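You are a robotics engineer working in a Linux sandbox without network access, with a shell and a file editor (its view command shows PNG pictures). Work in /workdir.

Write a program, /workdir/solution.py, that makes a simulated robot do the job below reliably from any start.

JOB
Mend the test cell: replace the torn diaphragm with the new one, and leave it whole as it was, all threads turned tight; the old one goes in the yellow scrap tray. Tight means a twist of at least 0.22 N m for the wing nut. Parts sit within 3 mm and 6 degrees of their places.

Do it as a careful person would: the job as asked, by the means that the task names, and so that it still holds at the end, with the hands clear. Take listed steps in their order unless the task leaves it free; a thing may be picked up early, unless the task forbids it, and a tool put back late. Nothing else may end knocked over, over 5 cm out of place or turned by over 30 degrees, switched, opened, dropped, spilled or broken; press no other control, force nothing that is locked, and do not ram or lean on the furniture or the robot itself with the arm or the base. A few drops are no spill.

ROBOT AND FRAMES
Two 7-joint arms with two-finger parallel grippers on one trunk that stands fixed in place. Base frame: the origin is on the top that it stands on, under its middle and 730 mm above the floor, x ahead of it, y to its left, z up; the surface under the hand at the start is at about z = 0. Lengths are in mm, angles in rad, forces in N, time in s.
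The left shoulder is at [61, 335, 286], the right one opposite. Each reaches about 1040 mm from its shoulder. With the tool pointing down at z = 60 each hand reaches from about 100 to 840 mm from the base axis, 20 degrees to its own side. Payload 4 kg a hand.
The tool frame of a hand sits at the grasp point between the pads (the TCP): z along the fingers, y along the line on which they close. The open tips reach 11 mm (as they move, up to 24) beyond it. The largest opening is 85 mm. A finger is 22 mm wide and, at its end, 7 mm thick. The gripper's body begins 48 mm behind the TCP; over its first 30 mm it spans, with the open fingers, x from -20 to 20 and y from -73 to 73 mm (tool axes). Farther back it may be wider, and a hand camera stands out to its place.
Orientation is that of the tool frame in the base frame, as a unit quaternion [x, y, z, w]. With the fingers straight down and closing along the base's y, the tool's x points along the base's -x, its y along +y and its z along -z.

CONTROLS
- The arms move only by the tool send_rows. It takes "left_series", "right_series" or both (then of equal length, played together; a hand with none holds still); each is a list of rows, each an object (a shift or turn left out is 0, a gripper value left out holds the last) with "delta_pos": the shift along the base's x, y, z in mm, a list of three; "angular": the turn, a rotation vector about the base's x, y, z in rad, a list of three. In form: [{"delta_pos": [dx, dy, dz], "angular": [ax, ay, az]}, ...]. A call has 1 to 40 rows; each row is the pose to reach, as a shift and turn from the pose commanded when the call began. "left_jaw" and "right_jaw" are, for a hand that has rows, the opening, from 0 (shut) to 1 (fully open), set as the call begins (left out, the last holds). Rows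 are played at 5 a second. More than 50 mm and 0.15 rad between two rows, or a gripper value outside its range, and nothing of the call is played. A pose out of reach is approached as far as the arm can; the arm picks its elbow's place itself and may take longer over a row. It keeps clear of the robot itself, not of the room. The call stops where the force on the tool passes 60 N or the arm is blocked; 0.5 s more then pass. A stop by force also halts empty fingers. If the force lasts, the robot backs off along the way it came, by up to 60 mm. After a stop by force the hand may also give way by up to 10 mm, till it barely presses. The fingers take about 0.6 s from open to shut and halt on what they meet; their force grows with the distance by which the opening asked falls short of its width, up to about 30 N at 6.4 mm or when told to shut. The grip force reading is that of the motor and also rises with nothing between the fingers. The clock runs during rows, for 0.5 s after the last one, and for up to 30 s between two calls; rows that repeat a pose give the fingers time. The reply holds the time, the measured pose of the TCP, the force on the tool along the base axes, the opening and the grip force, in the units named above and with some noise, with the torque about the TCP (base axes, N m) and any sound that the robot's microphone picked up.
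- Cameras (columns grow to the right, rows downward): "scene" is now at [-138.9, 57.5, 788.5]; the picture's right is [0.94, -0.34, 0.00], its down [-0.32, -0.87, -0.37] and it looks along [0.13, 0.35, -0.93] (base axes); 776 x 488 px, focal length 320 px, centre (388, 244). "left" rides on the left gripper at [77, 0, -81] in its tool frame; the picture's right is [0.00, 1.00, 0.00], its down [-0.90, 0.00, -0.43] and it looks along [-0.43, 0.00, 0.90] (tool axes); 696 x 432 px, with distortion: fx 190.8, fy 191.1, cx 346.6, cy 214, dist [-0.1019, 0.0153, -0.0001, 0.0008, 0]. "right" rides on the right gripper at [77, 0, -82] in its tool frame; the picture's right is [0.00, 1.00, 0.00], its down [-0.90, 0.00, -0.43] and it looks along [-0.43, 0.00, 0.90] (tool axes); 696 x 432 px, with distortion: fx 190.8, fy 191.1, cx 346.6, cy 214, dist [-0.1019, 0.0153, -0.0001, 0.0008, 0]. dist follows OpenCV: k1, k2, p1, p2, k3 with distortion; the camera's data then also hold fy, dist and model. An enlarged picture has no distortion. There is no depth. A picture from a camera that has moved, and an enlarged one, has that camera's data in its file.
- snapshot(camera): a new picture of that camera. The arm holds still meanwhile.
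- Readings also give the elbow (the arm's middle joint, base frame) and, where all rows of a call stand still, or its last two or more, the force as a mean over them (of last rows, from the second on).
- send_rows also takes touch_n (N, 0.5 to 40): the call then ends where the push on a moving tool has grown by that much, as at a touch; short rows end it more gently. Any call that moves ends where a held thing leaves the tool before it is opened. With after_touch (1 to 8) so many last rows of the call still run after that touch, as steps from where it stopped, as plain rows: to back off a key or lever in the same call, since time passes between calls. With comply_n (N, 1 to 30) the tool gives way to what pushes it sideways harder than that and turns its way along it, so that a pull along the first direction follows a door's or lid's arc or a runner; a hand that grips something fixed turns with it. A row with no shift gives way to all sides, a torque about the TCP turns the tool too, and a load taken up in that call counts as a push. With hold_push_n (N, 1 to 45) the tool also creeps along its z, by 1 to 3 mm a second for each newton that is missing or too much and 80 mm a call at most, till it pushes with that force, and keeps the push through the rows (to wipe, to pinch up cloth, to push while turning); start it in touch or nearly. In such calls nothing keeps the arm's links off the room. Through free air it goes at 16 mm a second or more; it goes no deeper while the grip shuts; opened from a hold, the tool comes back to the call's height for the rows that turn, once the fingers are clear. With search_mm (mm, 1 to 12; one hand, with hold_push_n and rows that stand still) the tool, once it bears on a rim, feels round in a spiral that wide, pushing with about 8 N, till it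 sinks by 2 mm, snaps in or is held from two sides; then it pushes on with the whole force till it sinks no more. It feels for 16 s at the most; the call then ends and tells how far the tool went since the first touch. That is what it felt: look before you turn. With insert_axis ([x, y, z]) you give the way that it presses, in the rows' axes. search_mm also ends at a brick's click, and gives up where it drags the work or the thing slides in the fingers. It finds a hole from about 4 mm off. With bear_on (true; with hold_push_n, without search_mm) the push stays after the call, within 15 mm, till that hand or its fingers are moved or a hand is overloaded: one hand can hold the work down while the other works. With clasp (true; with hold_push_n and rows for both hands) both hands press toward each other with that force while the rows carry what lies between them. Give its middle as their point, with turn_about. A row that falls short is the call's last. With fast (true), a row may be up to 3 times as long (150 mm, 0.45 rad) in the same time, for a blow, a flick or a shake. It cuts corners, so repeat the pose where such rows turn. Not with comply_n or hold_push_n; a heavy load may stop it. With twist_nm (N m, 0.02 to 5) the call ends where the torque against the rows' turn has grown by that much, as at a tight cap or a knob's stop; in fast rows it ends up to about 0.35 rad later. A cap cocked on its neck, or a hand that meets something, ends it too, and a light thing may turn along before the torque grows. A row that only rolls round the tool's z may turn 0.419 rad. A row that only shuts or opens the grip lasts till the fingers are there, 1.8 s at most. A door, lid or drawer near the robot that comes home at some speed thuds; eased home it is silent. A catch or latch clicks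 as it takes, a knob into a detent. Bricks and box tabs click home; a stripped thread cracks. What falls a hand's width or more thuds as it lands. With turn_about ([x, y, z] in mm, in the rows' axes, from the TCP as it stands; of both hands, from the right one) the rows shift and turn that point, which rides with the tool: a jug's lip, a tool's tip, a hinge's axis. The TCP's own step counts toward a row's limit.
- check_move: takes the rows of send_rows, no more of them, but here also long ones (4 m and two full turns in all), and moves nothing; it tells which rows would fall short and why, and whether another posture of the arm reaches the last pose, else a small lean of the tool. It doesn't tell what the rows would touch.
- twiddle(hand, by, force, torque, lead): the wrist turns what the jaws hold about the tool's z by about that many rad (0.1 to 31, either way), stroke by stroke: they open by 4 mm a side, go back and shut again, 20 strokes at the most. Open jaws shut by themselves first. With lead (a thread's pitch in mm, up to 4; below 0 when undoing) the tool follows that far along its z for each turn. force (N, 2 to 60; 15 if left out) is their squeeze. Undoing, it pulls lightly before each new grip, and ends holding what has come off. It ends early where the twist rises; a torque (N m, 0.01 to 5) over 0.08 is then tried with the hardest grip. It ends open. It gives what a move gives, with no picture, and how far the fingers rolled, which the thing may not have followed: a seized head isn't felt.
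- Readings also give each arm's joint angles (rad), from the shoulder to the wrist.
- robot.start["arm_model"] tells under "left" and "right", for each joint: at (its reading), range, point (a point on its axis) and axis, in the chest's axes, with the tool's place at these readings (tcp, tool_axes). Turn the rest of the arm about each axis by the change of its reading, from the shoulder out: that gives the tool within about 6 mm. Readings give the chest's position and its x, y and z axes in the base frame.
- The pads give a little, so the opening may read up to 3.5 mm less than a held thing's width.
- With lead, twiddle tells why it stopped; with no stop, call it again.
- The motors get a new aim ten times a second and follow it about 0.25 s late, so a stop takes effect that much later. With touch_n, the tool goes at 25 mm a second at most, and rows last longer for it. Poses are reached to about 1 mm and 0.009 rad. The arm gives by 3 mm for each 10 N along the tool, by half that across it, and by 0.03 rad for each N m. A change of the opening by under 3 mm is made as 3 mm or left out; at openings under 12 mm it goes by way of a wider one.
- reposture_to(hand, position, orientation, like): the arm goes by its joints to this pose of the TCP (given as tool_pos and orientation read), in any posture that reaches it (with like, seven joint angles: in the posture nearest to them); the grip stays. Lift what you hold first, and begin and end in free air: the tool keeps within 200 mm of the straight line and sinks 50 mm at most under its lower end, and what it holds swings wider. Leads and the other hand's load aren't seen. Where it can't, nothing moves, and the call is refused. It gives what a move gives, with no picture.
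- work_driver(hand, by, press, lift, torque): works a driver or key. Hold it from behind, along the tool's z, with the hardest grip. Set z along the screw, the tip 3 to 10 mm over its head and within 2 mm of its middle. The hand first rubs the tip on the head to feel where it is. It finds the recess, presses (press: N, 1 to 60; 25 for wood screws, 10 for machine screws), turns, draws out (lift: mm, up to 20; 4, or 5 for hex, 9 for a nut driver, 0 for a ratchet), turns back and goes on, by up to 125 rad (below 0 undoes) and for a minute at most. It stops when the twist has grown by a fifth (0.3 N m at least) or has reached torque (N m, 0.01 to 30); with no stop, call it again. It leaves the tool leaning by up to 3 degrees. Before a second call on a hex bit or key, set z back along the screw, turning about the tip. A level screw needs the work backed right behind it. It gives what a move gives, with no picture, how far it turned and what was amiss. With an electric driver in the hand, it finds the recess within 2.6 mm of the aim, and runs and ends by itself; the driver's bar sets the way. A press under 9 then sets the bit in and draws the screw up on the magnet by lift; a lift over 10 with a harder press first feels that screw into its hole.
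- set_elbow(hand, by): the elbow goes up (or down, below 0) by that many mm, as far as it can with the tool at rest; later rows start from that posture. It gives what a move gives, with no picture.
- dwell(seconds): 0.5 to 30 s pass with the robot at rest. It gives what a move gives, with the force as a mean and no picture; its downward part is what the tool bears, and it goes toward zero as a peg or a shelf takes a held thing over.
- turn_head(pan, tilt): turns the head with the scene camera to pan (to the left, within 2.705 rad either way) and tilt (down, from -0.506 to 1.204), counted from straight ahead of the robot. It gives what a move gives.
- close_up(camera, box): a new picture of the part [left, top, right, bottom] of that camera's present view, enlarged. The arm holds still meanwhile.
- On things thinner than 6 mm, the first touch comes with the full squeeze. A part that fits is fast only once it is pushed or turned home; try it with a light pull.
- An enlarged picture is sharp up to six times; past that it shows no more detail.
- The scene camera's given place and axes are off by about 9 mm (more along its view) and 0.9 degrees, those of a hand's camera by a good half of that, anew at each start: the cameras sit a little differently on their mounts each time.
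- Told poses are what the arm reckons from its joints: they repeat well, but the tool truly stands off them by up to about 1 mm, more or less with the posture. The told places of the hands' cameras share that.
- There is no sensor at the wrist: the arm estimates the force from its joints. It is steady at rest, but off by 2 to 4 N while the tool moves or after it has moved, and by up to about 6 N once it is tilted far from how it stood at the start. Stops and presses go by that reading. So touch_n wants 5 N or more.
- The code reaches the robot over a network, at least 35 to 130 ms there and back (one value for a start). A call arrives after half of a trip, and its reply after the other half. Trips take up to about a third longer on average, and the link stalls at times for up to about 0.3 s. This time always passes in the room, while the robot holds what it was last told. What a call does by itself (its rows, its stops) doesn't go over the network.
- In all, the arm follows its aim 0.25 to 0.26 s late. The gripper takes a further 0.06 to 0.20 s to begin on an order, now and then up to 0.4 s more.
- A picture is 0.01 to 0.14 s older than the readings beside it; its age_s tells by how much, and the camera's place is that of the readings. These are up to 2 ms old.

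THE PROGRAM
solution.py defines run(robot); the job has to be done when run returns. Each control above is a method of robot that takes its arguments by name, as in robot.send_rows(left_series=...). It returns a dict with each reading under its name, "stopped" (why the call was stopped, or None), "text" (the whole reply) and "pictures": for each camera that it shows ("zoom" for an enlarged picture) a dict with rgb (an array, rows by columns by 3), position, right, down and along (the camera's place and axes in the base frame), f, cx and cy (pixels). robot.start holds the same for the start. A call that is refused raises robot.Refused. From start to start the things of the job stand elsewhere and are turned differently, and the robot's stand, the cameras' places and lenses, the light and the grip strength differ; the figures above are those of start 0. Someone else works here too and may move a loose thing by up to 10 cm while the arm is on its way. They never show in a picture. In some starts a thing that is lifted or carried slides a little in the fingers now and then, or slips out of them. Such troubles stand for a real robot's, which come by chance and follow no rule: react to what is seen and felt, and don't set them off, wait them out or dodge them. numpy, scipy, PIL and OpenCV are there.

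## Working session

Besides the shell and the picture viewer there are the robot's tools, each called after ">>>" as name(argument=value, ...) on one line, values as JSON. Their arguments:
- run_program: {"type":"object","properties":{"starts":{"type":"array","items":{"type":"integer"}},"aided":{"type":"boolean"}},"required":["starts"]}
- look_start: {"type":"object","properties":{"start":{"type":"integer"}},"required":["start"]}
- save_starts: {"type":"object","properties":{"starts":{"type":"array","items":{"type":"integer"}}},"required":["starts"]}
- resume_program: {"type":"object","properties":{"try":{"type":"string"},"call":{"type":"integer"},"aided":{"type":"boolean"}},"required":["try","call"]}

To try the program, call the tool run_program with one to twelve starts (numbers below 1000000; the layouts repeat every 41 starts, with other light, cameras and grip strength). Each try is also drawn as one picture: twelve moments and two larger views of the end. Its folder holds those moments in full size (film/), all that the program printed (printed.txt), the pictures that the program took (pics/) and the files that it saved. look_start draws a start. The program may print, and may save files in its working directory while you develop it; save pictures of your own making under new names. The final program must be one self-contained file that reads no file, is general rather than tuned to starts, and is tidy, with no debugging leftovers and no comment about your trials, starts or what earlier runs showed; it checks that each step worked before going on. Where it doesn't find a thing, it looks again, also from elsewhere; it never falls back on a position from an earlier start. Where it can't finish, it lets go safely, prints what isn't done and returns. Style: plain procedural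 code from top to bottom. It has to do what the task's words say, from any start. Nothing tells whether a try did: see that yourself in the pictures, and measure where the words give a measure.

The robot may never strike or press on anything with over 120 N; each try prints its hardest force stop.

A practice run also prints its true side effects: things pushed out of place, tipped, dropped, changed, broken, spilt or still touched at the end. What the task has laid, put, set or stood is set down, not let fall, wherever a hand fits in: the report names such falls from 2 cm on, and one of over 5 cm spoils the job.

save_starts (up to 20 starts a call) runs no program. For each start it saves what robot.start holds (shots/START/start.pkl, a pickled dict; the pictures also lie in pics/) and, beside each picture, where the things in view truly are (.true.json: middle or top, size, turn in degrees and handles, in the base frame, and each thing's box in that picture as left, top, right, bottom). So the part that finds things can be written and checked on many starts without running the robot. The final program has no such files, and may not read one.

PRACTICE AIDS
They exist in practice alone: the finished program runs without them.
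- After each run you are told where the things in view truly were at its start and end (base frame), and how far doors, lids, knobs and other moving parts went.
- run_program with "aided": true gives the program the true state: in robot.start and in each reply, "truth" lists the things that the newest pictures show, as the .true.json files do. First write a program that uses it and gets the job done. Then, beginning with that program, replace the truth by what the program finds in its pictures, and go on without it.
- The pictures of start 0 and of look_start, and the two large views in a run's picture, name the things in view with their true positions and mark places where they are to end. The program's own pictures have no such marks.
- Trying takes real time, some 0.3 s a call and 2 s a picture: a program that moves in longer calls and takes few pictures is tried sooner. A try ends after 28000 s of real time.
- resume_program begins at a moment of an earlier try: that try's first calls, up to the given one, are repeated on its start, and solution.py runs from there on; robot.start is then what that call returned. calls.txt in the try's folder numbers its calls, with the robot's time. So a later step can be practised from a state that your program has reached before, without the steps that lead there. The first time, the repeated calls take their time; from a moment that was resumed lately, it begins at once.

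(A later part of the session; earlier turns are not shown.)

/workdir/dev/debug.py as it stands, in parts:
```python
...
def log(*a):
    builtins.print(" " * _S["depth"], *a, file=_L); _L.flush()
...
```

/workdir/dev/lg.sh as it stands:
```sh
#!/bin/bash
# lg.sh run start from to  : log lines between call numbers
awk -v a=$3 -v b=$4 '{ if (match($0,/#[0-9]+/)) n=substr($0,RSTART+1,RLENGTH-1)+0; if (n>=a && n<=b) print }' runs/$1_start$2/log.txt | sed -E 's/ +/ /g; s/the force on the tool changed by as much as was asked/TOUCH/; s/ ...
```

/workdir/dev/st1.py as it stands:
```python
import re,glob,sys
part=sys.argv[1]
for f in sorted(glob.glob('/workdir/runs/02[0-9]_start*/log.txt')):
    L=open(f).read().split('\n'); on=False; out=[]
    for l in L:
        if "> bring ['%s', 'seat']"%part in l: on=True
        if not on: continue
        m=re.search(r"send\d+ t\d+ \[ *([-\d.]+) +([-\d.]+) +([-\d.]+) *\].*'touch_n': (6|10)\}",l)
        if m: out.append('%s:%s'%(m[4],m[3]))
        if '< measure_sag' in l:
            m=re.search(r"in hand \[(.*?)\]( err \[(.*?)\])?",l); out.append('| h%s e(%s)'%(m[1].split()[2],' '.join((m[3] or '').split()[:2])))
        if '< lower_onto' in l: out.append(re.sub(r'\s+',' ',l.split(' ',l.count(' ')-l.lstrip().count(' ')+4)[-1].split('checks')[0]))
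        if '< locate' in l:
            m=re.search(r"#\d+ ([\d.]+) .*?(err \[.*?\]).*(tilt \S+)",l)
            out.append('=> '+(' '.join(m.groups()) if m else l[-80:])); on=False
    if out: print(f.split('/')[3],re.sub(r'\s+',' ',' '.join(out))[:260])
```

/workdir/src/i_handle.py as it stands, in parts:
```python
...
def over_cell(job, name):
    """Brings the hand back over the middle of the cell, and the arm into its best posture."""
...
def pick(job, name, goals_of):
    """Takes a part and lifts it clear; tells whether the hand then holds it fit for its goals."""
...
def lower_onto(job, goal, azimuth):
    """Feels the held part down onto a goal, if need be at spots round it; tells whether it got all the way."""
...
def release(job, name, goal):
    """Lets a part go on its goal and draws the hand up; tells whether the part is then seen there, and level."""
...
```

>>> run_program(starts=[43,54,42,44,45,47,49,51,53,55,56,58], aided=true)

```text
start 43: the program ran to its end; ended at 1127 s after 661 calls; force stops 0; side effects: none; picture: runs/029_start43/film.png
truly, at the start (base frame, mm): new diaphragm middle [55.0, 141.0, 10.0], turned 129.0 degrees; clamp ring middle [226.0, 226.0, 46.0], turned -135.0 degrees; cell cover middle [226.0, 226.0, 72.0], turned -135.0 degrees; wing nut middle [274.0, 274.0, 75.0], turned -135.0 degrees; wing nut middle [178.0, 178.0, 75.0], turned -135.0 degrees; yellow scrap tray top [392.0, 350.0, 4.0], turned -135.0 degrees; leaflet middle [423.0, 62.0, 133.0], turned -128.0 degrees; air hose middle [530.0, 587.0, 3.0]; scrap tray middle [392.0, 350.0, 14.0], turned -135.0 degrees; air hose middle [459.0, 657.0, 3.0]; hose plug middle [612.0, 638.0, 8.0], turned -32.0 degrees; hose plug middle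 [581.0, 669.0, 8.0], turned 103.0 degrees; hose plug middle [542.0, 708.0, 8.0], turned -19.0 degrees; hose plug middle [511.0, 740.0, 8.0], turned 122.0 degrees
truly, at the end (base frame, mm): cell cover middle [227.0, 226.0, 72.0], turned -135.0 degrees; wing nut middle [274.0, 274.0, 75.0], turned 176.0 degrees; wing nut middle [178.0, 178.0, 75.0], turned 24.0 degrees; torn diaphragm middle [390.0, 336.0, 14.0], turned -118.0 degrees; yellow scrap tray top [393.0, 350.0, 4.0], turned -135.0 degrees; leaflet middle [423.0, 62.0, 133.0], turned -128.0 degrees; scrap tray middle [393.0, 350.0, 14.0], turned -135.0 degrees; stud cap middle [-102.0, -42.0, 12.0], turned -133.0 degrees; stud cap middle [-148.0, 4.0, 12.0], turned -125.0 degrees; cable grommet middle [-194.0, 51.0, 15.0], turned -127.0 degrees
The test cell is mended and the torn diaphragm lies in the tray.

start 54: the program ran to its end; ended at 1240 s after 707 calls; force stops 0; side effects: none; picture: runs/029_start54/film.png
truly, at the start (base frame, mm): new diaphragm middle [36.0, 136.0, 10.0], turned -79.0 degrees; clamp ring middle [226.0, 226.0, 46.0], turned -135.0 degrees; cell cover middle [226.0, 226.0, 72.0], turned -135.0 degrees; wing nut middle [274.0, 274.0, 75.0], turned -135.0 degrees; wing nut middle [178.0, 178.0, 75.0], turned -135.0 degrees; yellow scrap tray top [392.0, 350.0, 4.0], turned -135.0 degrees; leaflet middle [396.0, 19.0, 133.0], turned -128.0 degrees; scrap tray middle [392.0, 350.0, 14.0], turned -135.0 degrees; air hose middle [530.0, 587.0, 3.0]; air hose middle [459.0, 657.0, 3.0]; hose plug middle [612.0, 638.0, 8.0], turned -32.0 degrees; hose plug middle [581.0, 669.0, 8.0], turned 103.0 degrees; hose plug middle [542.0, 708.0, 8.0],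 turned -19.0 degrees; hose plug middle [511.0, 740.0, 8.0], turned 122.0 degrees
truly, at the end (base frame, mm): cell cover middle [225.0, 227.0, 72.0], turned -135.0 degrees; wing nut middle [274.0, 274.0, 75.0], turned -33.0 degrees; wing nut middle [178.0, 178.0, 75.0], turned 14.0 degrees; torn diaphragm middle [390.0, 336.0, 14.0], turned -120.0 degrees; yellow scrap tray top [392.0, 350.0, 4.0], turned -135.0 degrees; leaflet middle [396.0, 19.0, 133.0], turned -128.0 degrees; scrap tray middle [392.0, 350.0, 14.0], turned -135.0 degrees; stud cap middle [-102.0, -42.0, 12.0], turned -133.0 degrees; blanking plug middle [-55.0, -89.0, 12.0], turned -146.0 degrees; stud cap middle [-148.0, 4.0, 12.0], turned -125.0 degrees; cable grommet middle [-194.0, 51.0, 15.0], turned -127.0 degrees
The test cell is mended and the torn diaphragm lies in the tray.

start 42: the program ran to its end; ended at 1206 s after 694 calls; force stops 0; side effects: none; picture: runs/029_start42/film.png
truly, at the start (base frame, mm): new diaphragm middle [81.0, 86.0, 10.0], turned -63.0 degrees; clamp ring middle [226.0, 226.0, 46.0], turned -135.0 degrees; cell cover middle [226.0, 226.0, 72.0], turned -135.0 degrees; wing nut middle [274.0, 274.0, 75.0], turned -135.0 degrees; wing nut middle [178.0, 178.0, 75.0], turned -135.0 degrees; yellow scrap tray top [392.0, 350.0, 4.0], turned -135.0 degrees; leaflet middle [418.0, 64.0, 133.0], turned -127.0 degrees; scrap tray middle [392.0, 350.0, 14.0], turned -135.0 degrees; air hose middle [459.0, 657.0, 3.0]; air hose middle [530.0, 587.0, 3.0]
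truly, at the end (base frame, mm): new diaphragm middle [226.0, 227.0, 45.0], turned -78.0 degrees; cell cover middle [226.0, 227.0, 72.0], turned -135.0 degrees; wing nut middle [274.0, 274.0, 75.0], turned -8.0 degrees; wing nut middle [178.0, 178.0, 75.0], turned -29.0 degrees; torn diaphragm middle [389.0, 335.0, 14.0], turned -119.0 degrees; yellow scrap tray top [392.0, 350.0, 4.0], turned -135.0 degrees; leaflet middle [418.0, 64.0, 133.0], turned -127.0 degrees; scrap tray middle [392.0, 350.0, 14.0], turned -135.0 degrees; stud cap middle [-102.0, -42.0, 12.0], turned -133.0 degrees; stud cap middle [-148.0, 4.0, 12.0], turned -125.0 degrees; cable grommet middle [-194.0, 51.0, 15.0], turned -127.0 degrees
The clamp ring has slipped out of the fingers.
The test cell is mended and the torn diaphragm lies in the tray.

start 44: the program ran to its end; ended at 1152 s after 646 calls; force stops 0; side effects: none; picture: runs/029_start44/film.png
truly, at the start (base frame, mm): new diaphragm middle [284.0, 144.0, 10.0], turned 14.0 degrees; clamp ring middle [156.0, 156.0, 46.0], turned -135.0 degrees; cell cover middle [156.0, 156.0, 72.0], turned -135.0 degrees; wing nut middle [204.0, 204.0, 75.0], turned -135.0 degrees; wing nut middle [107.0, 107.0, 75.0], turned -135.0 degrees; yellow scrap tray top [322.0, 279.0, 4.0], turned -135.0 degrees; leaflet middle [417.0, 44.0, 133.0], turned -139.0 degrees; air hose middle [388.0, 586.0, 3.0]; air hose middle [459.0, 516.0, 3.0]; hose plug middle [471.0, 638.0, 8.0], turned -19.0 degrees; hose plug middle [511.0, 598.0, 8.0], turned 103.0 degrees; hose plug middle [440.0, 669.0, 8.0], turned 122.0 degrees; hose plug middle [542.0, 567.0, 8.0], turned -32.0 degrees; scrap tray middle [322.0, 279.0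, 14.0], turned -135.0 degrees
truly, at the end (base frame, mm): new diaphragm middle [155.0, 156.0, 45.0], turned 29.0 degrees; cell cover middle [155.0, 155.0, 72.0], turned -135.0 degrees; wing nut middle [204.0, 204.0, 75.0], turned -171.0 degrees; wing nut middle [107.0, 107.0, 75.0], turned 21.0 degrees; torn diaphragm middle [322.0, 281.0, 14.0], turned -150.0 degrees; yellow scrap tray top [322.0, 279.0, 4.0], turned -135.0 degrees; leaflet middle [417.0, 44.0, 133.0], turned -139.0 degrees; scrap tray middle [322.0, 279.0, 14.0], turned -135.0 degrees; blanking plug middle [-126.0, -160.0, 12.0], turned -146.0 degrees; hose plug middle [440.0, 669.0, 8.0], turned 122.0 degrees; hose plug middle [471.0, 638.0, 8.0], turned -19.0 degrees; air hose middle [388.0, 586.0, 3.0]
The test cell is mended and the torn diaphragm lies in the tray.

start 45: the program ran to its end; ended at 1217 s after 740 calls; force stops 0; side effects: none; picture: runs/029_start45/film.png
truly, at the start (base frame, mm): new diaphragm middle [41.0, 211.0, 10.0], turned -75.0 degrees; clamp ring middle [156.0, 156.0, 46.0], turned -135.0 degrees; cell cover middle [156.0, 156.0, 72.0], turned -135.0 degrees; wing nut middle [204.0, 204.0, 75.0], turned -135.0 degrees; wing nut middle [107.0, 107.0, 75.0], turned -135.0 degrees; yellow scrap tray top [322.0, 279.0, 4.0], turned -135.0 degrees; leaflet middle [431.0, 50.0, 133.0], turned -143.0 degrees; scrap tray middle [322.0, 279.0, 14.0], turned -135.0 degrees; air hose middle [388.0, 586.0, 3.0]; air hose middle [459.0, 516.0, 3.0]; hose plug middle [471.0, 638.0, 8.0], turned -19.0 degrees; hose plug middle [511.0, 598.0, 8.0], turned 103.0 degrees; hose plug middle [440.0, 669.0, 8.0], turned 122.0 degrees; hose plug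 middle [542.0, 567.0, 8.0], turned -32.0 degrees
truly, at the end (base frame, mm): clamp ring middle [156.0, 155.0, 46.0], turned -137.0 degrees; cell cover middle [155.0, 155.0, 72.0], turned -134.0 degrees; wing nut middle [204.0, 204.0, 75.0], turned 130.0 degrees; wing nut middle [107.0, 107.0, 75.0], turned -31.0 degrees; torn diaphragm middle [322.0, 280.0, 14.0], turned -151.0 degrees; yellow scrap tray top [322.0, 280.0, 4.0], turned -135.0 degrees; scrap tray middle [322.0, 280.0, 14.0], turned -135.0 degrees; leaflet middle [431.0, 50.0, 133.0], turned -143.0 degrees; stud cap middle [-219.0, -66.0, 12.0], turned -125.0 degrees; hose plug middle [440.0, 669.0, 8.0], turned 122.0 degrees; cable grommet middle [-265.0, -20.0, 15.0], turned -127.0 degrees; air hose middle [388.0, 586.0, 3.0]
The clamp ring has slipped out of the fingers.
The clamp ring has slipped out of the fingers.
The test cell is mended and the torn diaphragm lies in the tray.

start 47: the program ran to its end; ended at 1111 s after 672 calls; force stops 0; side effects: none; picture: runs/029_start47/film.png
truly, at the start (base frame, mm): new diaphragm middle [9.0, 142.0, 10.0], turned 51.0 degrees; clamp ring middle [156.0, 156.0, 46.0], turned -135.0 degrees; cell cover middle [156.0, 156.0, 72.0], turned -135.0 degrees; wing nut middle [204.0, 204.0, 75.0], turned -135.0 degrees; wing nut middle [107.0, 107.0, 75.0], turned -135.0 degrees; yellow scrap tray top [322.0, 279.0, 4.0], turned -135.0 degrees; leaflet middle [338.0, -31.0, 133.0], turned -139.0 degrees; air hose middle [388.0, 586.0, 3.0]; air hose middle [459.0, 516.0, 3.0]; hose plug middle [471.0, 638.0, 8.0], turned -19.0 degrees; hose plug middle [511.0, 598.0, 8.0], turned 103.0 degrees; hose plug middle [440.0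, 669.0, 8.0], turned 122.0 degrees; hose plug middle [542.0, 567.0, 8.0], turned -32.0 degrees; scrap tray middle [322.0, 279.0, 14.0], turned -135.0 degrees
truly, at the end (base frame, mm): cell cover middle [156.0, 155.0, 72.0], turned -135.0 degrees; wing nut middle [204.0, 204.0, 75.0], turned 171.0 degrees; wing nut middle [107.0, 107.0, 75.0], turned 16.0 degrees; torn diaphragm middle [322.0, 282.0, 14.0], turned -150.0 degrees; yellow scrap tray top [322.0, 280.0, 4.0], turned -135.0 degrees; leaflet middle [338.0, -31.0, 133.0], turned -139.0 degrees; scrap tray middle [322.0, 280.0, 14.0], turned -135.0 degrees; hose plug middle [440.0, 669.0, 8.0], turned 122.0 degrees; stud cap middle [-219.0, -66.0, 12.0], turned -125.0 degrees; hose plug middle [471.0, 638.0, 8.0], turned -19.0 degrees; air hose middle [388.0, 586.0, 3.0]; cable grommet middle [-265.0, -20.0, 15.0], turned -127.0 degrees
The spring cap has slipped out of the fingers.
The test cell is mended and the torn diaphragm lies in the tray.

start 49: the program ran to its end; ended at 1138 s after 656 calls; force stops 0; side effects: none; picture: runs/029_start49/film.png
truly, at the start (base frame, mm): new diaphragm middle [85.0, 103.0, 10.0], turned 98.0 degrees; clamp ring middle [226.0, 226.0, 46.0], turned -135.0 degrees; cell cover middle [226.0, 226.0, 72.0], turned -135.0 degrees; wing nut middle [274.0, 274.0, 75.0], turned -135.0 degrees; wing nut middle [178.0, 178.0, 75.0], turned -135.0 degrees; yellow scrap tray top [392.0, 350.0, 4.0], turned -135.0 degrees; leaflet middle [454.0, 57.0, 133.0], turned -138.0 degrees; air hose middle [530.0, 587.0, 3.0]; air hose middle [459.0, 657.0, 3.0]; scrap tray middle [392.0, 350.0, 14.0], turned -135.0 degrees; hose plug middle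 [581.0, 669.0, 8.0], turned 103.0 degrees; hose plug middle [542.0, 708.0, 8.0], turned -19.0 degrees; hose plug middle [612.0, 638.0, 8.0], turned -32.0 degrees; hose plug middle [511.0, 740.0, 8.0], turned 122.0 degrees
truly, at the end (base frame, mm): new diaphragm middle [226.0, 226.0, 45.0], turned 98.0 degrees; cell cover middle [226.0, 226.0, 72.0], turned -135.0 degrees; wing nut middle [274.0, 274.0, 75.0], turned -21.0 degrees; wing nut middle [178.0, 178.0, 75.0], turned 46.0 degrees; torn diaphragm middle [390.0, 336.0, 14.0], turned -120.0 degrees; yellow scrap tray top [393.0, 350.0, 4.0], turned -135.0 degrees; leaflet middle [454.0, 57.0, 133.0], turned -138.0 degrees; scrap tray middle [393.0, 350.0, 14.0], turned -135.0 degrees; stud cap middle [-102.0, -42.0, 12.0], turned -133.0 degrees; blanking plug middle [-55.0, -89.0, 12.0], turned -146.0 degrees; stud cap middle [-148.0, 4.0, 12.0], turned -125.0 degrees; cable grommet middle [-194.0, 51.0, 15.0], turned -127.0 degrees
The test cell is mended and the torn diaphragm lies in the tray.

start 51: the program ran to its end; ended at 1121 s after 650 calls; force stops 0; side effects: none; picture: runs/029_start51/film.png
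truly, at the start (base frame, mm): new diaphragm middle [260.0, 175.0, 10.0], turned 179.0 degrees; clamp ring middle [156.0, 226.0, 46.0], turned -135.0 degrees; cell cover middle [156.0, 226.0, 72.0], turned -135.0 degrees; wing nut middle [204.0, 274.0, 75.0], turned -135.0 degrees; wing nut middle [107.0, 178.0, 75.0], turned -135.0 degrees; yellow scrap tray top [322.0, 350.0, 4.0], turned -135.0 degrees; leaflet middle [346.0, 4.0, 133.0], turned -140.0 degrees; air hose middle [459.0, 587.0, 3.0]; air hose middle [388.0, 657.0, 3.0]; hose plug middle [511.0, 669.0, 8.0], turned 103.0 degrees; hose plug middle [471.0, 708.0, 8.0], turned -19.0 degrees; hose plug middle [542.0, 638.0, 8.0], turned -32.0 degrees; hose plug middle [440.0, 740.0, 8.0], turned 122.0 degrees; scrap tray middle [322.0, 350.0, 14.0], turned -135.0 degrees
truly, at the end (base frame, mm): new diaphragm middle [156.0, 227.0, 45.0], turned -166.0 degrees; cell cover middle [155.0, 226.0, 72.0], turned -135.0 degrees; wing nut middle [204.0, 274.0, 75.0], turned 176.0 degrees; wing nut middle [107.0, 178.0, 75.0], turned 18.0 degrees; torn diaphragm middle [317.0, 318.0, 14.0], turned 90.0 degrees; yellow scrap tray top [322.0, 350.0, 4.0], turned -135.0 degrees; leaflet middle [346.0, 4.0, 133.0], turned -140.0 degrees; scrap tray middle [322.0, 350.0, 14.0], turned -135.0 degrees; stud cap middle [-172.0, -42.0, 12.0], turned -133.0 degrees; stud cap middle [-219.0, 4.0, 12.0], turned -125.0 degrees; cable grommet middle [-265.0, 51.0, 15.0], turned -127.0 degrees
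The test cell is mended and the torn diaphragm lies in the tray.

start 53: the program ran to its end; ended at 1143 s after 651 calls; force stops 0; side effects: none; picture: runs/029_start53/film.png
truly, at the start (base frame, mm): new diaphragm middle [267.0, 179.0, 10.0], turned -4.0 degrees; clamp ring middle [156.0, 226.0, 46.0], turned -135.0 degrees; cell cover middle [156.0, 226.0, 72.0], turned -135.0 degrees; wing nut middle [204.0, 274.0, 75.0], turned -135.0 degrees; wing nut middle [107.0, 178.0, 75.0], turned -135.0 degrees; yellow scrap tray top [322.0, 350.0, 4.0], turned -135.0 degrees; leaflet middle [391.0, 77.0, 133.0], turned -136.0 degrees; air hose middle [459.0, 587.0, 3.0]; air hose middle [388.0, 657.0, 3.0]; scrap tray middle [322.0, 350.0, 14.0], turned -135.0 degrees; hose plug middle [511.0, 669.0, 8.0], turned 103.0 degrees; hose plug middle [542.0, 638.0, 8.0], turned -32.0 degrees; hose plug middle [471.0, 708.0, 8.0], turned -19.0 degrees; hose plug middle [440.0, 740.0, 8.0], turned 122.0 degrees
truly, at the end (base frame, mm): new diaphragm middle [156.0, 227.0, 45.0], turned 11.0 degrees; cell cover middle [155.0, 226.0, 72.0], turned -135.0 degrees; wing nut middle [204.0, 274.0, 75.0], turned -18.0 degrees; wing nut middle [107.0, 178.0, 75.0], turned 48.0 degrees; torn diaphragm middle [315.0, 320.0, 14.0], turned -179.0 degrees; yellow scrap tray top [322.0, 350.0, 4.0], turned -135.0 degrees; leaflet middle [391.0, 77.0, 133.0], turned -136.0 degrees; scrap tray middle [322.0, 350.0, 14.0], turned -135.0 degrees; stud cap middle [-172.0, -42.0, 12.0], turned -133.0 degrees; stud cap middle [-219.0, 4.0, 12.0], turned -125.0 degrees; cable grommet middle [-265.0, 51.0, 15.0], turned -127.0 degrees
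The test cell is mended and the torn diaphragm lies in the tray.

start 55: the program ran to its end; ended at 1138 s after 665 calls; force stops 0; side effects: none; picture: runs/029_start55/film.png
truly, at the start (base frame, mm): new diaphragm middle [41.0, 132.0, 10.0], turned 50.0 degrees; clamp ring middle [226.0, 226.0, 46.0], turned -135.0 degrees; cell cover middle [226.0, 226.0, 72.0], turned -135.0 degrees; wing nut middle [274.0, 274.0, 75.0], turned -135.0 degrees; wing nut middle [178.0, 178.0, 75.0], turned -135.0 degrees; yellow scrap tray top [392.0, 350.0, 4.0], turned -135.0 degrees; leaflet middle [496.0, 110.0, 133.0], turned -140.0 degrees; air hose middle [459.0, 657.0, 3.0]; air hose middle [530.0, 587.0, 3.0]; hose plug middle [511.0, 740.0, 8.0], turned 122.0 degrees; hose plug middle [542.0, 708.0, 8.0], turned -19.0 degrees; hose plug middle [581.0, 669.0, 8.0], turned 103.0 degrees; hose plug middle [612.0, 638.0, 8.0], turned -32.0 degrees; scrap tray middle [392.0, 350.0, 14.0], turned -135.0 degrees
truly, at the end (base frame, mm): clamp ring middle [226.0, 227.0, 46.0], turned -136.0 degrees; cell cover middle [226.0, 226.0, 72.0], turned -135.0 degrees; wing nut middle [274.0, 274.0, 75.0], turned -42.0 degrees; wing nut middle [178.0, 178.0, 75.0], turned 18.0 degrees; torn diaphragm middle [389.0, 335.0, 14.0], turned -120.0 degrees; yellow scrap tray top [393.0, 350.0, 4.0], turned -135.0 degrees; leaflet middle [496.0, 110.0, 133.0], turned -140.0 degrees; scrap tray middle [393.0, 350.0, 14.0], turned -135.0 degrees; stud cap middle [-102.0, -42.0, 12.0], turned -133.0 degrees; stud cap middle [-148.0, 4.0, 12.0], turned -125.0 degrees; cable grommet middle [-194.0, 51.0, 15.0], turned -127.0 degrees
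The test cell is mended and the torn diaphragm lies in the tray.

start 56: the program ran to its end; ended at 1157 s after 671 calls; force stops 0; side effects: none; picture: runs/029_start56/film.png
truly, at the start (base frame, mm): new diaphragm middle [68.0, 78.0, 10.0], turned -91.0 degrees; clamp ring middle [226.0, 226.0, 46.0], turned -135.0 degrees; cell cover middle [226.0, 226.0, 72.0], turned -135.0 degrees; wing nut middle [274.0, 274.0, 75.0], turned -135.0 degrees; wing nut middle [178.0, 178.0, 75.0], turned -135.0 degrees; yellow scrap tray top [392.0, 350.0, 4.0], turned -135.0 degrees; leaflet middle [510.0, 149.0, 133.0], turned -139.0 degrees; scrap tray middle [392.0, 350.0, 14.0], turned -135.0 degrees; air hose middle [530.0, 587.0, 3.0]; air hose middle [459.0, 657.0, 3.0]; hose plug middle [612.0, 638.0, 8.0], turned -32.0 degrees; hose plug middle [581.0, 669.0, 8.0], turned 103.0 degrees; hose plug middle [542.0, 708.0, 8.0], turned -19.0 degrees; hose plug middle [511.0, 740.0, 8.0], turned 122.0 degrees
truly, at the end (base frame, mm): cell cover middle [226.0, 227.0, 72.0], turned -135.0 degrees; wing nut middle [274.0, 274.0, 75.0], turned -129.0 degrees; wing nut middle [178.0, 178.0, 75.0], turned -76.0 degrees; torn diaphragm middle [390.0, 336.0, 14.0], turned -120.0 degrees; yellow scrap tray top [392.0, 350.0, 4.0], turned -135.0 degrees; scrap tray middle [392.0, 350.0, 14.0], turned -135.0 degrees; leaflet middle [510.0, 149.0, 133.0], turned -139.0 degrees; stud cap middle [-102.0, -42.0, 12.0], turned -133.0 degrees; stud cap middle [-148.0, 4.0, 12.0], turned -125.0 degrees; cable grommet middle [-194.0, 51.0, 15.0], turned -127.0 degrees
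The test cell is mended and the torn diaphragm lies in the tray.

start 58: the program ran to its end; ended at 1158 s after 655 calls; force stops 0; side effects: none; picture: runs/029_start58/film.png
truly, at the start (base frame, mm): new diaphragm middle [287.0, 210.0, 10.0], turned 18.0 degrees; clamp ring middle [156.0, 226.0, 46.0], turned -135.0 degrees; cell cover middle [156.0, 226.0, 72.0], turned -135.0 degrees; wing nut middle [204.0, 274.0, 75.0], turned -135.0 degrees; wing nut middle [107.0, 178.0, 75.0], turned -135.0 degrees; yellow scrap tray top [322.0, 350.0, 4.0], turned -135.0 degrees; leaflet middle [336.0, 6.0, 133.0], turned -127.0 degrees; air hose middle [459.0, 587.0, 3.0]; hose plug middle [542.0, 638.0, 8.0], turned -32.0 degrees; hose plug middle [511.0, 669.0, 8.0], turned 103.0 degrees; air hose middle [388.0, 657.0, 3.0]; hose plug middle [471.0, 708.0, 8.0], turned -19.0 degrees; scrap tray middle [322.0, 350.0, 14.0], turned -135.0 degrees; hose plug middle [440.0, 740.0, 8.0], turned 122.0 degrees
truly, at the end (base frame, mm): new diaphragm middle [155.0, 227.0, 45.0], turned 33.0 degrees; cell cover middle [155.0, 226.0, 72.0], turned -135.0 degrees; wing nut middle [204.0, 274.0, 75.0], turned -42.0 degrees; wing nut middle [107.0, 178.0, 75.0], turned 55.0 degrees; torn diaphragm middle [315.0, 321.0, 14.0], turned -175.0 degrees; yellow scrap tray top [322.0, 350.0, 4.0], turned -135.0 degrees; leaflet middle [336.0, 6.0, 133.0], turned -127.0 degrees; scrap tray middle [322.0, 350.0, 14.0], turned -135.0 degrees; stud cap middle [-172.0, -42.0, 12.0], turned -133.0 degrees
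The test cell is mended and the torn diaphragm lies in the tray.
```

```bash
cd /workdir; for d in runs/029_*; do echo $d leant $(grep -c leant $d/log.txt) short $(grep -c SHORT $d/log.txt) refused $(grep -c REFUSED $d/log.txt) err $(grep -c -E "DEBUGERR|Traceback" $d/log.txt) pickfail $(grep -c "< pick.*False" $d/log.txt) lowerfail $(grep -c "< lower_onto.* False" $d/log.txt) relfail $(grep -c "< release.*False" $d/log.txt) tenN $(grep -c "'touch_n': 10" $d/log.txt) sound $(grep -c -i -E "sound|crack|thud|click" $d/log.txt) $(grep -o "MISSING \[.*\]" $d/log.txt); done; grep -h -i -E "sound|crack|thud|click" runs/029_*/log.txt | sed -E 's/ +/ /g' | cut -c1-260 | head; python3 dev/st1.py "clamp ring" | grep 029_
```

```text
runs/029_start42 leant 0 short 0 refused 0 err 0 pickfail 1 lowerfail 0 relfail 0 tenN 2 sound 0 MISSING []
runs/029_start43 leant 0 short 0 refused 0 err 0 pickfail 0 lowerfail 0 relfail 0 tenN 1 sound 0 MISSING []
runs/029_start44 leant 0 short 0 refused 0 err 0 pickfail 0 lowerfail 0 relfail 0 tenN 0 sound 0 MISSING []
runs/029_start45 leant 0 short 0 refused 0 err 0 pickfail 2 lowerfail 0 relfail 0 tenN 6 sound 0 MISSING []
runs/029_start47 leant 0 short 0 refused 0 err 0 pickfail 0 lowerfail 1 relfail 0 tenN 0 sound 0 MISSING []
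runs/029_start49 leant 0 short 0 refused 0 err 0 pickfail 0 lowerfail 0 relfail 0 tenN 0 sound 0 MISSING []
runs/029_start51 leant 0 short 0 refused 0 err 0 pickfail 0 lowerfail 0 relfail 0 tenN 1 sound 0 MISSING []
runs/029_start53 leant 0 short 0 refused 0 err 0 pickfail 0 lowerfail 0 relfail 0 tenN 0 sound 0 MISSING []
runs/029_start54 leant 0 short 0 refused 0 err 0 pickfail 1 lowerfail 0 relfail 0 tenN 0 sound 0 MISSING []
runs/029_start55 leant 0 short 0 refused 0 err 0 pickfail 0 lowerfail 0 relfail 0 tenN 1 sound 0 MISSING []
runs/029_start56 leant 0 short 0 refused 0 err 0 pickfail 0 lowerfail 0 relfail 0 tenN 0 sound 0 MISSING []
runs/029_start58 leant 0 short 0 refused 0 err 0 pickfail 0 lowerfail 0 relfail 0 tenN 0 sound 0 MISSING []
029_start42 | h26.8 e(0. -0.56) 6:65.2 True off goal [-0.22 0.3 -0.6 ] => 0.562 err [-1.13 -0.13 0. ] tilt 0/0.0
029_start43 | h25.5 e(-0.17 1.05) 6:64.2 True off goal [-0.3 -0.27 -0.3 ] => 0.646 err [0.24 1.82 0. ] tilt 0/0.0
029_start44 | h26.1 e(-0.13 -0.23) 6:64.7 True off goal [-0.03 -0.02 -0.4 ] => 0.573 err [-0.94 0.14 0. ] tilt 0/0.0
029_start45 | h26.6 e(-0.39 0.37) 6:65.2 True off goal [-0.37 -0.2 -0.4 ] => 0.423 err [ 0.6 -0.65 0. ] tilt 0/0.0
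029_start47 | h26.1 e(-0.32 0.92) 6:64.9 True off goal [ 0.18 0.21 -0.2 ] => 0.576 err [0.01 0.01 0. ] tilt 0/0.0
029_start49 | h25.8 e(-0.36 -0.02) 6:64.7 True off goal [ 0.09 0.73 -0.1 ] => 0.544 err [-0.12 -1.09 0. ] tilt 0/0.0
029_start51 | h26.5 e(-0.94 -0.18) 6:65.5 True off goal [-0.27 -0.02 0. ] => 0.58 err [-0.56 -0.26 0. ] tilt 0/0.0
029_start53 | h26.5 e(0.51 0.41) 6:64.7 True off goal [-0.19 0.26 -0.8 ] => 0.552 err [0.41 0.97 0. ] tilt 0/0.0
029_start54 | h26.5 e(0.61 0.34) 6:65.1 True off goal [ 0.57 -0.1 -0.4 ] => 0.507 err [-1. -0.03 0. ] tilt 0/0.0
029_start55 | h26.4 e(0.19 0.05) 6:65.6 True off goal [0.3 0.18 0.2 ] => 0.488 err [0.03 0.88 0. ] tilt 0/0.0
029_start56 | h26.2 e(0.21 -0.01) 6:65.1 True off goal [ 0.08 -0.09 -0.1 ] => 0.555 err [-0.25 0.44 0. ] tilt 0/0.0
029_start58 | h26.5 e(-0.97 -0.54) 6:65. True off goal [ 0.27 -0.11 -0.5 ] => 0.556 err [-1.21 -0.68 0. ] tilt 0/0.0
```

```bash
cd /workdir; cat > dev/ev.sh <<'E'
#!/bin/bash
# ev.sh run start : the eventful lines
grep -E "PRINT|tilt [1-9]|< strays|< pick.*False|< lower_onto.* False|< release.*False|over_cell.*False|'touch_n': 10|SHORT|REFUSED|leant" runs/$1_start$2/log.txt | grep -v -E "hose plug|measure_sag" | sed -E 's/ +/ /g; s/the force on the tool changed by as much as was asked.*/TOUCH/; s/np.float64//g; s/checks 0 //; s/array//g' | cut -c1-${3:-190}
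E
chmod +x dev/ev.sh; for s in 42 45 47 43 51 55; do echo == $s; dev/ev.sh 029 $s; done
```

```text
== 42
 < over_cell ['second wing nut'] #133 False cpu 0.0
 < over_cell ['cover'] #218 False cpu 0.0
 #236 send8 t492 [205.4 332.5 43.9] az45.3 F [3.2, -0.9, -1.2] Tz -0.02 o 44.0 e438 j3 -0.61 j7 -0.81 {'touch_n': 10} stopped in row 6 (right hand): TOUCH
 PRINT The clamp ring has slipped out of the fingers.
 < pick ['clamp ring', 'parking'] #311 False checks 2 cpu 1.5
 < strays ['clamp ring'] #315 True [([328., 298.])] cpu 0.2
 #353 TRUTH torn diaphragm [388.0, 335.0, 95.0] yaw -120.0 tilt 4
 < over_cell ['new diaphragm'] #367 False cpu 0.0
 < over_cell ['first wing nut'] #564 False cpu 0.0
 #582 send6 t977 [177.8 177. 108.7] az53.0 F [2.4, -1.0, 0.6] Tz 0.07 o 8.0 e571 j3 -0.75 j7 -0.90 {'touch_n': 10} stopped in row 5 (right hand): TOUCH
 PRINT The test cell is mended and the torn diaphragm lies in the tray.
== 45
 < over_cell ['second wing nut'] #132 False cpu 0.0
 < over_cell ['cover'] #211 False cpu 0.0
 PRINT The clamp ring has slipped out of the fingers.
 < pick ['clamp ring', 'parking'] #304 False checks 2 cpu 1.6
 < strays ['clamp ring'] #308 True [] cpu 0.2
 PRINT The clamp ring has slipped out of the fingers.
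 < pick ['clamp ring', 'parking'] #319 False checks 3 cpu 11.5
 < strays ['clamp ring'] #325 True [] cpu 0.2
 < over_cell ['new diaphragm'] #400 False cpu 0.0
 #469 send17 t714 [154.9 154.4 100. ] az45.0 F [0.9, -0.6, 2.1] Tz 0.1 o 32.0 e604 j3 -0.48 j7 -0.93 {'touch_n': 10} stopped in row 5 (right hand): TOUCH
 #476 send17 t722 [155.8 156.5 100.9] az44.9 F [0.2, 0.1, 1.3] Tz 0.04 o 32.0 e604 j3 -0.47 j7 -0.92 {'touch_n': 10} stopped in row 5 (right hand): TOUCH
 #483 send17 t730 [154.3 155.8 99.9] az44.9 F [0.3, -1.0, 2.3] Tz -0.03 o 32.0 e603 j3 -0.46 j7 -0.92 {'touch_n': 10} stopped in row 6 (right hand): TOUCH
 #490 send17 t738 [154.2 155.4 100.1] az44.9 F [1.3, -0.3, 0.2] Tz 0.04 o 32.0 e603 j3 -0.46 j7 -0.91 {'touch_n': 10} stopped in row 5 (right hand): TOUCH
 #497 send17 t745 [154.6 154.8 100. ] az45.0 F [-0.8, 0.4, 1.4] Tz 0.05 o 32.0 e605 j3 -0.45 j7 -0.91 {'touch_n': 10} stopped in row 6 (right hand): TOUCH
 #504 send17 t755 [155.8 154.9 80.9] az45.0 F [0.0, -2.4, 8.7] Tz 0.02 o 32.0 e597 j3 -0.43 j7 -0.92 {'touch_n': 10} 
 < over_cell ['first wing nut'] #622 False cpu 0.0
 PRINT The test cell is mended and the torn diaphragm lies in the tray.
== 47
 < over_cell ['second wing nut'] #133 False cpu 0.0
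 < over_cell ['cover'] #214 False cpu 0.0
 PRINT The spring cap has slipped out of the fingers.
 < lower_onto [] #256 False cpu 0.1
 < strays ['spring cap'] #261 True [([-59., 160.])] cpu 0.2
 < over_cell ['first wing nut'] #569 False cpu 0.0
 PRINT The test cell is mended and the torn diaphragm lies in the tray.
== 43
 < over_cell ['second wing nut'] #142 False cpu 0.0
 < over_cell ['cover'] #227 False cpu 0.0
 < over_cell ['new diaphragm'] #359 False cpu 0.0
 #420 send14 t674 [225.7 227.6 78.7] az44.5 F [-1.4, -2.9, 6.5] Tz -0.05 o 22.0 e531 j3 -0.62 j7 -0.89 {'touch_n': 10} 
 < over_cell ['first wing nut'] #556 False cpu 0.0
 PRINT The test cell is mended and the torn diaphragm lies in the tray.
== 51
 < over_cell ['second wing nut'] #134 False cpu 0.0
 < over_cell ['cover'] #213 False cpu 0.0
 #483 send7 t748 [203.5 274.8 109.4] az52.7 F [-0.4, 0.2, 0.3] Tz 0.21 o 8.0 e528 j3 -0.49 j7 -0.66 {'touch_n': 10} stopped in row 7 (right hand): TOUCH
 < over_cell ['first wing nut'] #544 False cpu 0.0
 PRINT The test cell is mended and the torn diaphragm lies in the tray.
== 55
 < over_cell ['second wing nut'] #133 False cpu 0.0
 < over_cell ['cover'] #219 False cpu 0.0
 < over_cell ['new diaphragm'] #351 False cpu 0.0
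 < over_cell ['first wing nut'] #547 False cpu 0.0
 #565 send6 t928 [178.4 179.6 106.1] az53.0 F [0.9, -2.1, 1.3] Tz 0.0 o 8.0 e573 j3 -0.71 j7 -0.89 {'touch_n': 10} stopped in row 6 (right hand): TOUCH
 PRINT The test cell is mended and the torn diaphragm lies in the tray.
```

```bash
cd /workdir; dev/lg.sh 029 45 438 512 200 | grep -v "'touch_n': 12"; dev/lg.sh 029 43 414 424 200 | grep -v "'touch_n': 12"
```

```text
 #439 send3 t680 [-18.2 158.4 39.4] az60.0 F [0.9, 0.9, 1.3] Tz 0.01 o 22.0 e571 j3 -0.48 j7 -1.11 
 < note_grip ['piston'] #440 False in hand [ 0.07 0. 39.4 ] n199 cpu 0.1
 #441 send2 t681 [-18.3 158.3 121.9] az60.1 F [-0.4, -1.5, -0.2] Tz -0.04 o 22.0 e609 j3 -0.55 j7 -1.04 
 < pick ['piston', 'seat'] #441 True checks 2 cpu 0.6
 > bring ['piston', 'seat'] #441
 #443 send4 t682 [156. 155. 121.6] az44.7 F [1.3, -0.3, -0.1] Tz 0.01 o 22.0 e612 j3 -0.50 j7 -0.92 
 > lower_onto [] #443
 < measure_sag [] #444 False piston in hand [ 0.07 0. 39.4 ] err [-0.81 -0.96 -0.3 ] yaw 44.6 true -136.0 tilt 0/0.3 cpu 0.1
 #445 send1 t684 [155. 155.3 114.3] az44.7 F [1.1, -0.4, -0.1] Tz 0.2 o 22.0 e609 j3 -0.49 j7 -0.92 
 #448 send19 t690 [155.9 155.3 78.1] az45.2 F [0.2, -0.5, 1.5] Tz 0.07 o 22.0 e594 j3 -0.46 j7 -0.94 {'touch_n': 6} STOP 19 : TOUCH; the commanded pose now lies on the row's line, as far along as the 
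 < lower_onto [] #448 True off goal [ 0.46 0.13 -0.3 ] cpu 0.1
 < bring ['piston', 'seat'] #448 [155.56 155.25 39. ] checks 1 cpu 0.1
 > release ['piston'] #448
 #449 send3 t691 [155.9 155.3 78.1] az45.2 F [0.5, -0.3, 1.0] Tz 0.07 o 39.6 e594 j3 -0.46 j7 -0.94 
 #450 send1 t692 [154.8 154.8 121.5] az45.2 F [1.2, -0.3, 0.7] Tz 0.1 o 39.6 e613 j3 -0.49 j7 -0.91 
 < locate ['piston'] #451 0.413 q [0.41, 0.2, 0.12, 0.42] at [156.89 155.42 39. ] err [-0.11 -0.58 -0.5 ] yaw 45.1 true -135.0 tilt 0/0.0 cpu 0.7
 < release ['piston'] #451 True cpu 0.7
 < carry ['piston', 'seat'] #451 False checks 3 cpu 1.4
 > carry ['spring', 'seat'] #451
 > pick ['spring', 'seat'] #451
 < plan_taking ['spring'] #453 (([286.06, 179.55, 35.5 , 0.52, 0. ]), ([155.56, 155.25, 80.5 , 0.78, 0. ])) checks 2 cpu 0.1
 #454 send3 t695 [286. 179.6 118.3] az29.9 F [1.0, -0.4, -0.2] Tz 0.05 o 49.6 e581 j3 -0.40 j7 -0.87 
 < locate ['spring'] #455 0.492 q [0.47, 0.49, 0.46] at [286. 179.9 -0. ] err [-1. -0.1 -0. ] yaw -30.4 true -150.0 tilt 0/0.0 cpu 2.5
 #456 send2 t699 [287. 179.6 64.7] az29.9 F [1.6, -0.2, 0.5] Tz 0.02 o 49.6 e557 j3 -0.39 j7 -0.90 
 #459 send3 t703 [285.3 179.9 36.2] az29.9 F [1.6, 0.0, 0.2] Tz 0.1 o 32.0 e544 j3 -0.37 j7 -0.91 
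 < note_grip ['spring'] #460 False in hand [ 0.59 0. 36.2 ] n415 cpu 0.2
 #461 send2 t705 [285.6 180.1 116.1] az29.9 F [-0.9, -1.1, -0.7] Tz 0.02 o 32.0 e580 j3 -0.41 j7 -0.87 
 < pick ['spring', 'seat'] #461 True checks 2 cpu 2.8
 > bring ['spring', 'seat'] #461
 #463 send3 t707 [154.8 154.3 118.1] az45.0 F [0.7, -0.7, 1.6] Tz 0.02 o 32.0 e610 j3 -0.50 j7 -0.91 
 > lower_onto [] #463
 < measure_sag [] #464 False spring in hand [ 0.59 0. 36.2 ] err [-0.84 -0.28 -0.1 ] yaw -15.3 true -135.0 tilt 0/0.2 cpu 0.1
 #465 send1 t708 [155.7 154.7 122.1] az45.0 F [1.8, 0.4, 0.7] Tz -0.14 o 32.0 e612 j3 -0.50 j7 -0.91 
 #468 send22 t713 [154.6 154. 100.1] az45.0 F [1.3, -0.7, 1.9] Tz 0.08 o 32.0 e605 j3 -0.48 j7 -0.93 {'touch_n': 6} STOP 9 : TOUCH; the commanded pose now lies on the row's line, as far along as the t
 #469 send17 t714 [154.9 154.4 100. ] az45.0 F [0.9, -0.6, 2.1] Tz 0.1 o 32.0 e604 j3 -0.48 j7 -0.93 {'touch_n': 10} STOP 5 : TOUCH; the commanded pose now lies on the row's line, as far along as the 
 #470 send1 t715 [153.7 154.6 121.8] az45.0 F [1.4, 0.3, -1.8] Tz -0.13 o 32.0 e613 j3 -0.49 j7 -0.92 
 #471 TRUTH piston [156.0, 156.0, 74.0] yaw -135.0 tilt 0
 < measure_sag [] #471 False spring in hand [ 0.59 0. 36.2 ] err [-0.8 0.13 -0.4 ] yaw -15.3 true -135.0 tilt 1/0.4 cpu 0.1
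 #472 send1 t716 [156. 155.1 121.9] az45.0 F [0.7, -0.4, -0.5] Tz 0.07 o 32.0 e611 j3 -0.49 j7 -0.90 
 #475 send23 t720 [155.9 155.8 100.5] az45.0 F [0.8, -2.0, 1.6] Tz 0.15 o 32.0 e604 j3 -0.47 j7 -0.92 {'touch_n': 6} STOP 9 : TOUCH; the commanded pose now lies on the row's line, as far along as the 
 #476 send17 t722 [155.8 156.5 100.9] az44.9 F [0.2, 0.1, 1.3] Tz 0.04 o 32.0 e604 j3 -0.47 j7 -0.92 {'touch_n': 10} STOP 5 : TOUCH; the commanded pose now lies on the row's line, as far along as the 
 #477 send1 t723 [154.9 155.7 121.1] az45.0 F [0.1, 0.0, -0.9] Tz -0.13 o 32.0 e613 j3 -0.48 j7 -0.91 
 < measure_sag [] #478 False spring in hand [ 0.59 0. 36.2 ] err [-0.62 0.27 -0.09] yaw -15.3 true -135.0 tilt 1/0.4 cpu 0.1
 #479 send1 t724 [155.6 155.7 122.3] az45.0 F [-0.4, -0.9, -0.7] Tz 0.1 o 32.0 e612 j3 -0.49 j7 -0.90 
 #482 send23 t728 [154.4 155.7 100.1] az44.9 F [0.3, -0.3, 2.0] Tz 0.2 o 32.0 e603 j3 -0.46 j7 -0.92 {'touch_n': 6} STOP 9 : TOUCH; the commanded pose now lies on the row's line, as far along as the t
 #483 send17 t730 [154.3 155.8 99.9] az44.9 F [0.3, -1.0, 2.3] Tz -0.03 o 32.0 e603 j3 -0.46 j7 -0.92 {'touch_n': 10} STOP 6 : TOUCH; the commanded pose now lies on the row's line, as far along as the
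 #484 send1 t731 [154.4 155.5 121.6] az44.9 F [-0.7, 0.4, -1.1] Tz -0.03 o 32.0 e613 j3 -0.48 j7 -0.90 
 < measure_sag [] #485 False spring in hand [ 0.59 0. 36.2 ] err [-0.22 -0.02 -0.6 ] yaw -15.4 true -135.0 tilt 1/0.0 cpu 0.1
 #486 send1 t732 [155.1 154.8 123.4] az44.9 F [0.3, 0.2, -0.8] Tz 0.06 o 32.0 e614 j3 -0.48 j7 -0.90 
 #489 send22 t736 [154.3 155.4 100.3] az44.9 F [0.7, 0.5, -0.1] Tz 0.07 o 32.0 e603 j3 -0.46 j7 -0.91 {'touch_n': 6} STOP 8 : TOUCH; the commanded pose now lies on the row's line, as far along as the 
 #490 send17 t738 [154.2 155.4 100.1] az44.9 F [1.3, -0.3, 0.2] Tz 0.04 o 32.0 e603 j3 -0.46 j7 -0.91 {'touch_n': 10} STOP 5 : TOUCH; the commanded pose now lies on the row's line, as far along as the
 #491 send1 t738 [154.8 154.9 122.1] az44.9 F [0.6, -0.1, 0.1] Tz 0.09 o 32.0 e612 j3 -0.48 j7 -0.89 
 < measure_sag [] #492 False spring in hand [ 0.59 0. 36.2 ] err [-0.96 -0.73 -0.1 ] yaw -15.4 true -135.0 tilt 1/0.5 cpu 0.1
 #493 send1 t739 [154.4 154.6 122.2] az45.0 F [0.7, 0.3, 0.1] Tz -0.09 o 32.0 e614 j3 -0.47 j7 -0.90 
 #496 send22 t744 [154.6 154.7 100.2] az45.0 F [-0.3, 0.5, 1.3] Tz -0.06 o 32.0 e605 j3 -0.45 j7 -0.91 {'touch_n': 6} STOP 9 : TOUCH; the commanded pose now lies on the row's line, as far along as the
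 #497 send17 t745 [154.6 154.8 100. ] az45.0 F [-0.8, 0.4, 1.4] Tz 0.05 o 32.0 e605 j3 -0.45 j7 -0.91 {'touch_n': 10} STOP 6 : TOUCH; the commanded pose now lies on the row's line, as far along as the
 #498 send1 t746 [155.2 154.2 121.6] az44.9 F [1.5, 0.3, -0.8] Tz 0.01 o 32.0 e614 j3 -0.47 j7 -0.89 
 < measure_sag [] #499 False spring in hand [ 0.59 0. 36.2 ] err [-0.42 -0.32 -0.6 ] yaw -15.4 true -135.0 tilt 1/0.0 cpu 0.1
 #500 send1 t747 [155.3 154.2 122.7] az45.0 F [1.3, -0.6, -0.5] Tz -0.18 o 32.0 e614 j3 -0.47 j7 -0.89 
 #503 send22 t751 [155.4 154.2 100.5] az45.0 F [0.1, 0.3, 2.5] Tz 0.0 o 32.0 e606 j3 -0.45 j7 -0.90 {'touch_n': 6} STOP 9 : TOUCH; the commanded pose now lies on the row's line, as far along as the to
 #504 send17 t755 [155.8 154.9 80.9] az45.0 F [0.0, -2.4, 8.7] Tz 0.02 o 32.0 e597 j3 -0.43 j7 -0.92 {'touch_n': 10} 
 < lower_onto [] #504 True off goal [ 0.65 0.06 -0.3 ] cpu 0.8
 < bring ['spring', 'seat'] #504 [155.56 155.25 45. ] checks 1 cpu 0.9
 > release ['spring'] #504
 #505 send3 t757 [155.7 154.6 81. ] az44.9 F [0.8, 0.2, -1.1] Tz 0.06 o 49.6 e597 j3 -0.43 j7 -0.92 
 #506 send1 t758 [155.9 154.2 112.2] az44.9 F [0.5, 0.3, 0.6] Tz -0.1 o 49.6 e611 j3 -0.45 j7 -0.89 
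 < locate ['spring'] #507 0.405 q [0.39, 0.39, 0.4, 0.41] at [156.16 155.07 45. ] err [-0.84 0.07 -0. ] yaw 20.3 true -135.0 tilt 0/0.0 cpu 2.0
 < release ['spring'] #507 True cpu 2.0
 < carry ['spring', 'seat'] #507 False checks 3 cpu 5.6
 > carry ['spring cap', 'seat'] #507
 > pick ['spring cap', 'seat'] #507
 < plan_taking ['spring cap'] #509 (([ 46.4 , 145.19, 29.5 , 1.83, 0. ]), ([155.56, 155.25, 99.5 , 0.78, 0. ])) checks 2 cpu 0.1
 #510 send1 t761 [156.4 154.3 116.7] az44.9 F [1.4, 0.1, -0.1] Tz 0.0 o 49.6 e612 j3 -0.46 j7 -0.89 
 #511 send9 t763 [ 45.3 144.9 117.6] az104.8 F [2.4, 0.1, -0.1] Tz 0.15 o 49.6 e603 j3 -0.71 j7 -0.24 
 < locate ['spring cap'] #512 0.574 q [0.57, 0.18, 0.18] at [ 46.45 144.98 0. ] err [ 0.45 -1.02 0. ] yaw 104.4 true -76.0 tilt 0/0.0 cpu 0.3
 #414 send9 t665 [226.9 228.2 121.3] az44.8 F [1.7, 0.3, -2.1] Tz -0.11 o 22.0 e549 j3 -0.66 j7 -0.86 
 > lower_onto [] #414
 < measure_sag [] #415 False piston in hand [-0.5 0. 40.4] err [-0.49 1.01 0.4 ] yaw 74.7 true -103.0 tilt 0/0.7 cpu 0.1
 #416 send1 t666 [226.5 227.7 115.5] az45.0 F [1.3, -0.6, -0.9] Tz -0.09 o 22.0 e545 j3 -0.65 j7 -0.86 
 #419 send19 t670 [225.9 228.2 93.3] az44.4 F [0.0, -1.2, -1.0] Tz -0.03 o 22.0 e536 j3 -0.64 j7 -0.88 {'touch_n': 6} STOP 8 : TOUCH; the commanded pose now lies on the row's line, as far along as the
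 #420 send14 t674 [225.7 227.6 78.7] az44.5 F [-1.4, -2.9, 6.5] Tz -0.05 o 22.0 e531 j3 -0.62 j7 -0.89 {'touch_n': 10} 
 < lower_onto [] #420 True off goal [-1.03 -0.23 -0.7 ] cpu 0.1
 < bring ['piston', 'seat'] #420 [226.41 227.41 39. ] checks 1 cpu 0.1
 > release ['piston'] #420
 #421 send3 t676 [225.7 227.4 78.9] az44.4 F [0.0, -0.4, -1.5] Tz -0.04 o 39.9 e531 j3 -0.62 j7 -0.89 
 #422 send1 t676 [226.6 228.2 116.4] az44.4 F [1.0, -0.7, -1.9] Tz -0.09 o 39.9 e548 j3 -0.64 j7 -0.86 
 < locate ['piston'] #423 0.521 q [0.52, 0.29, 0.32, 0.57] at [226.09 228.03 39. ] err [ 0.09 2.03 -0.5 ] yaw 74.5 true -103.0 tilt 0/0.0 cpu 0.6
 < release ['piston'] #423 True cpu 0.6
 < carry ['piston', 'seat'] #423 False checks 3 cpu 1.4
 > carry ['spring', 'seat'] #423
 > pick ['spring', 'seat'] #423
```

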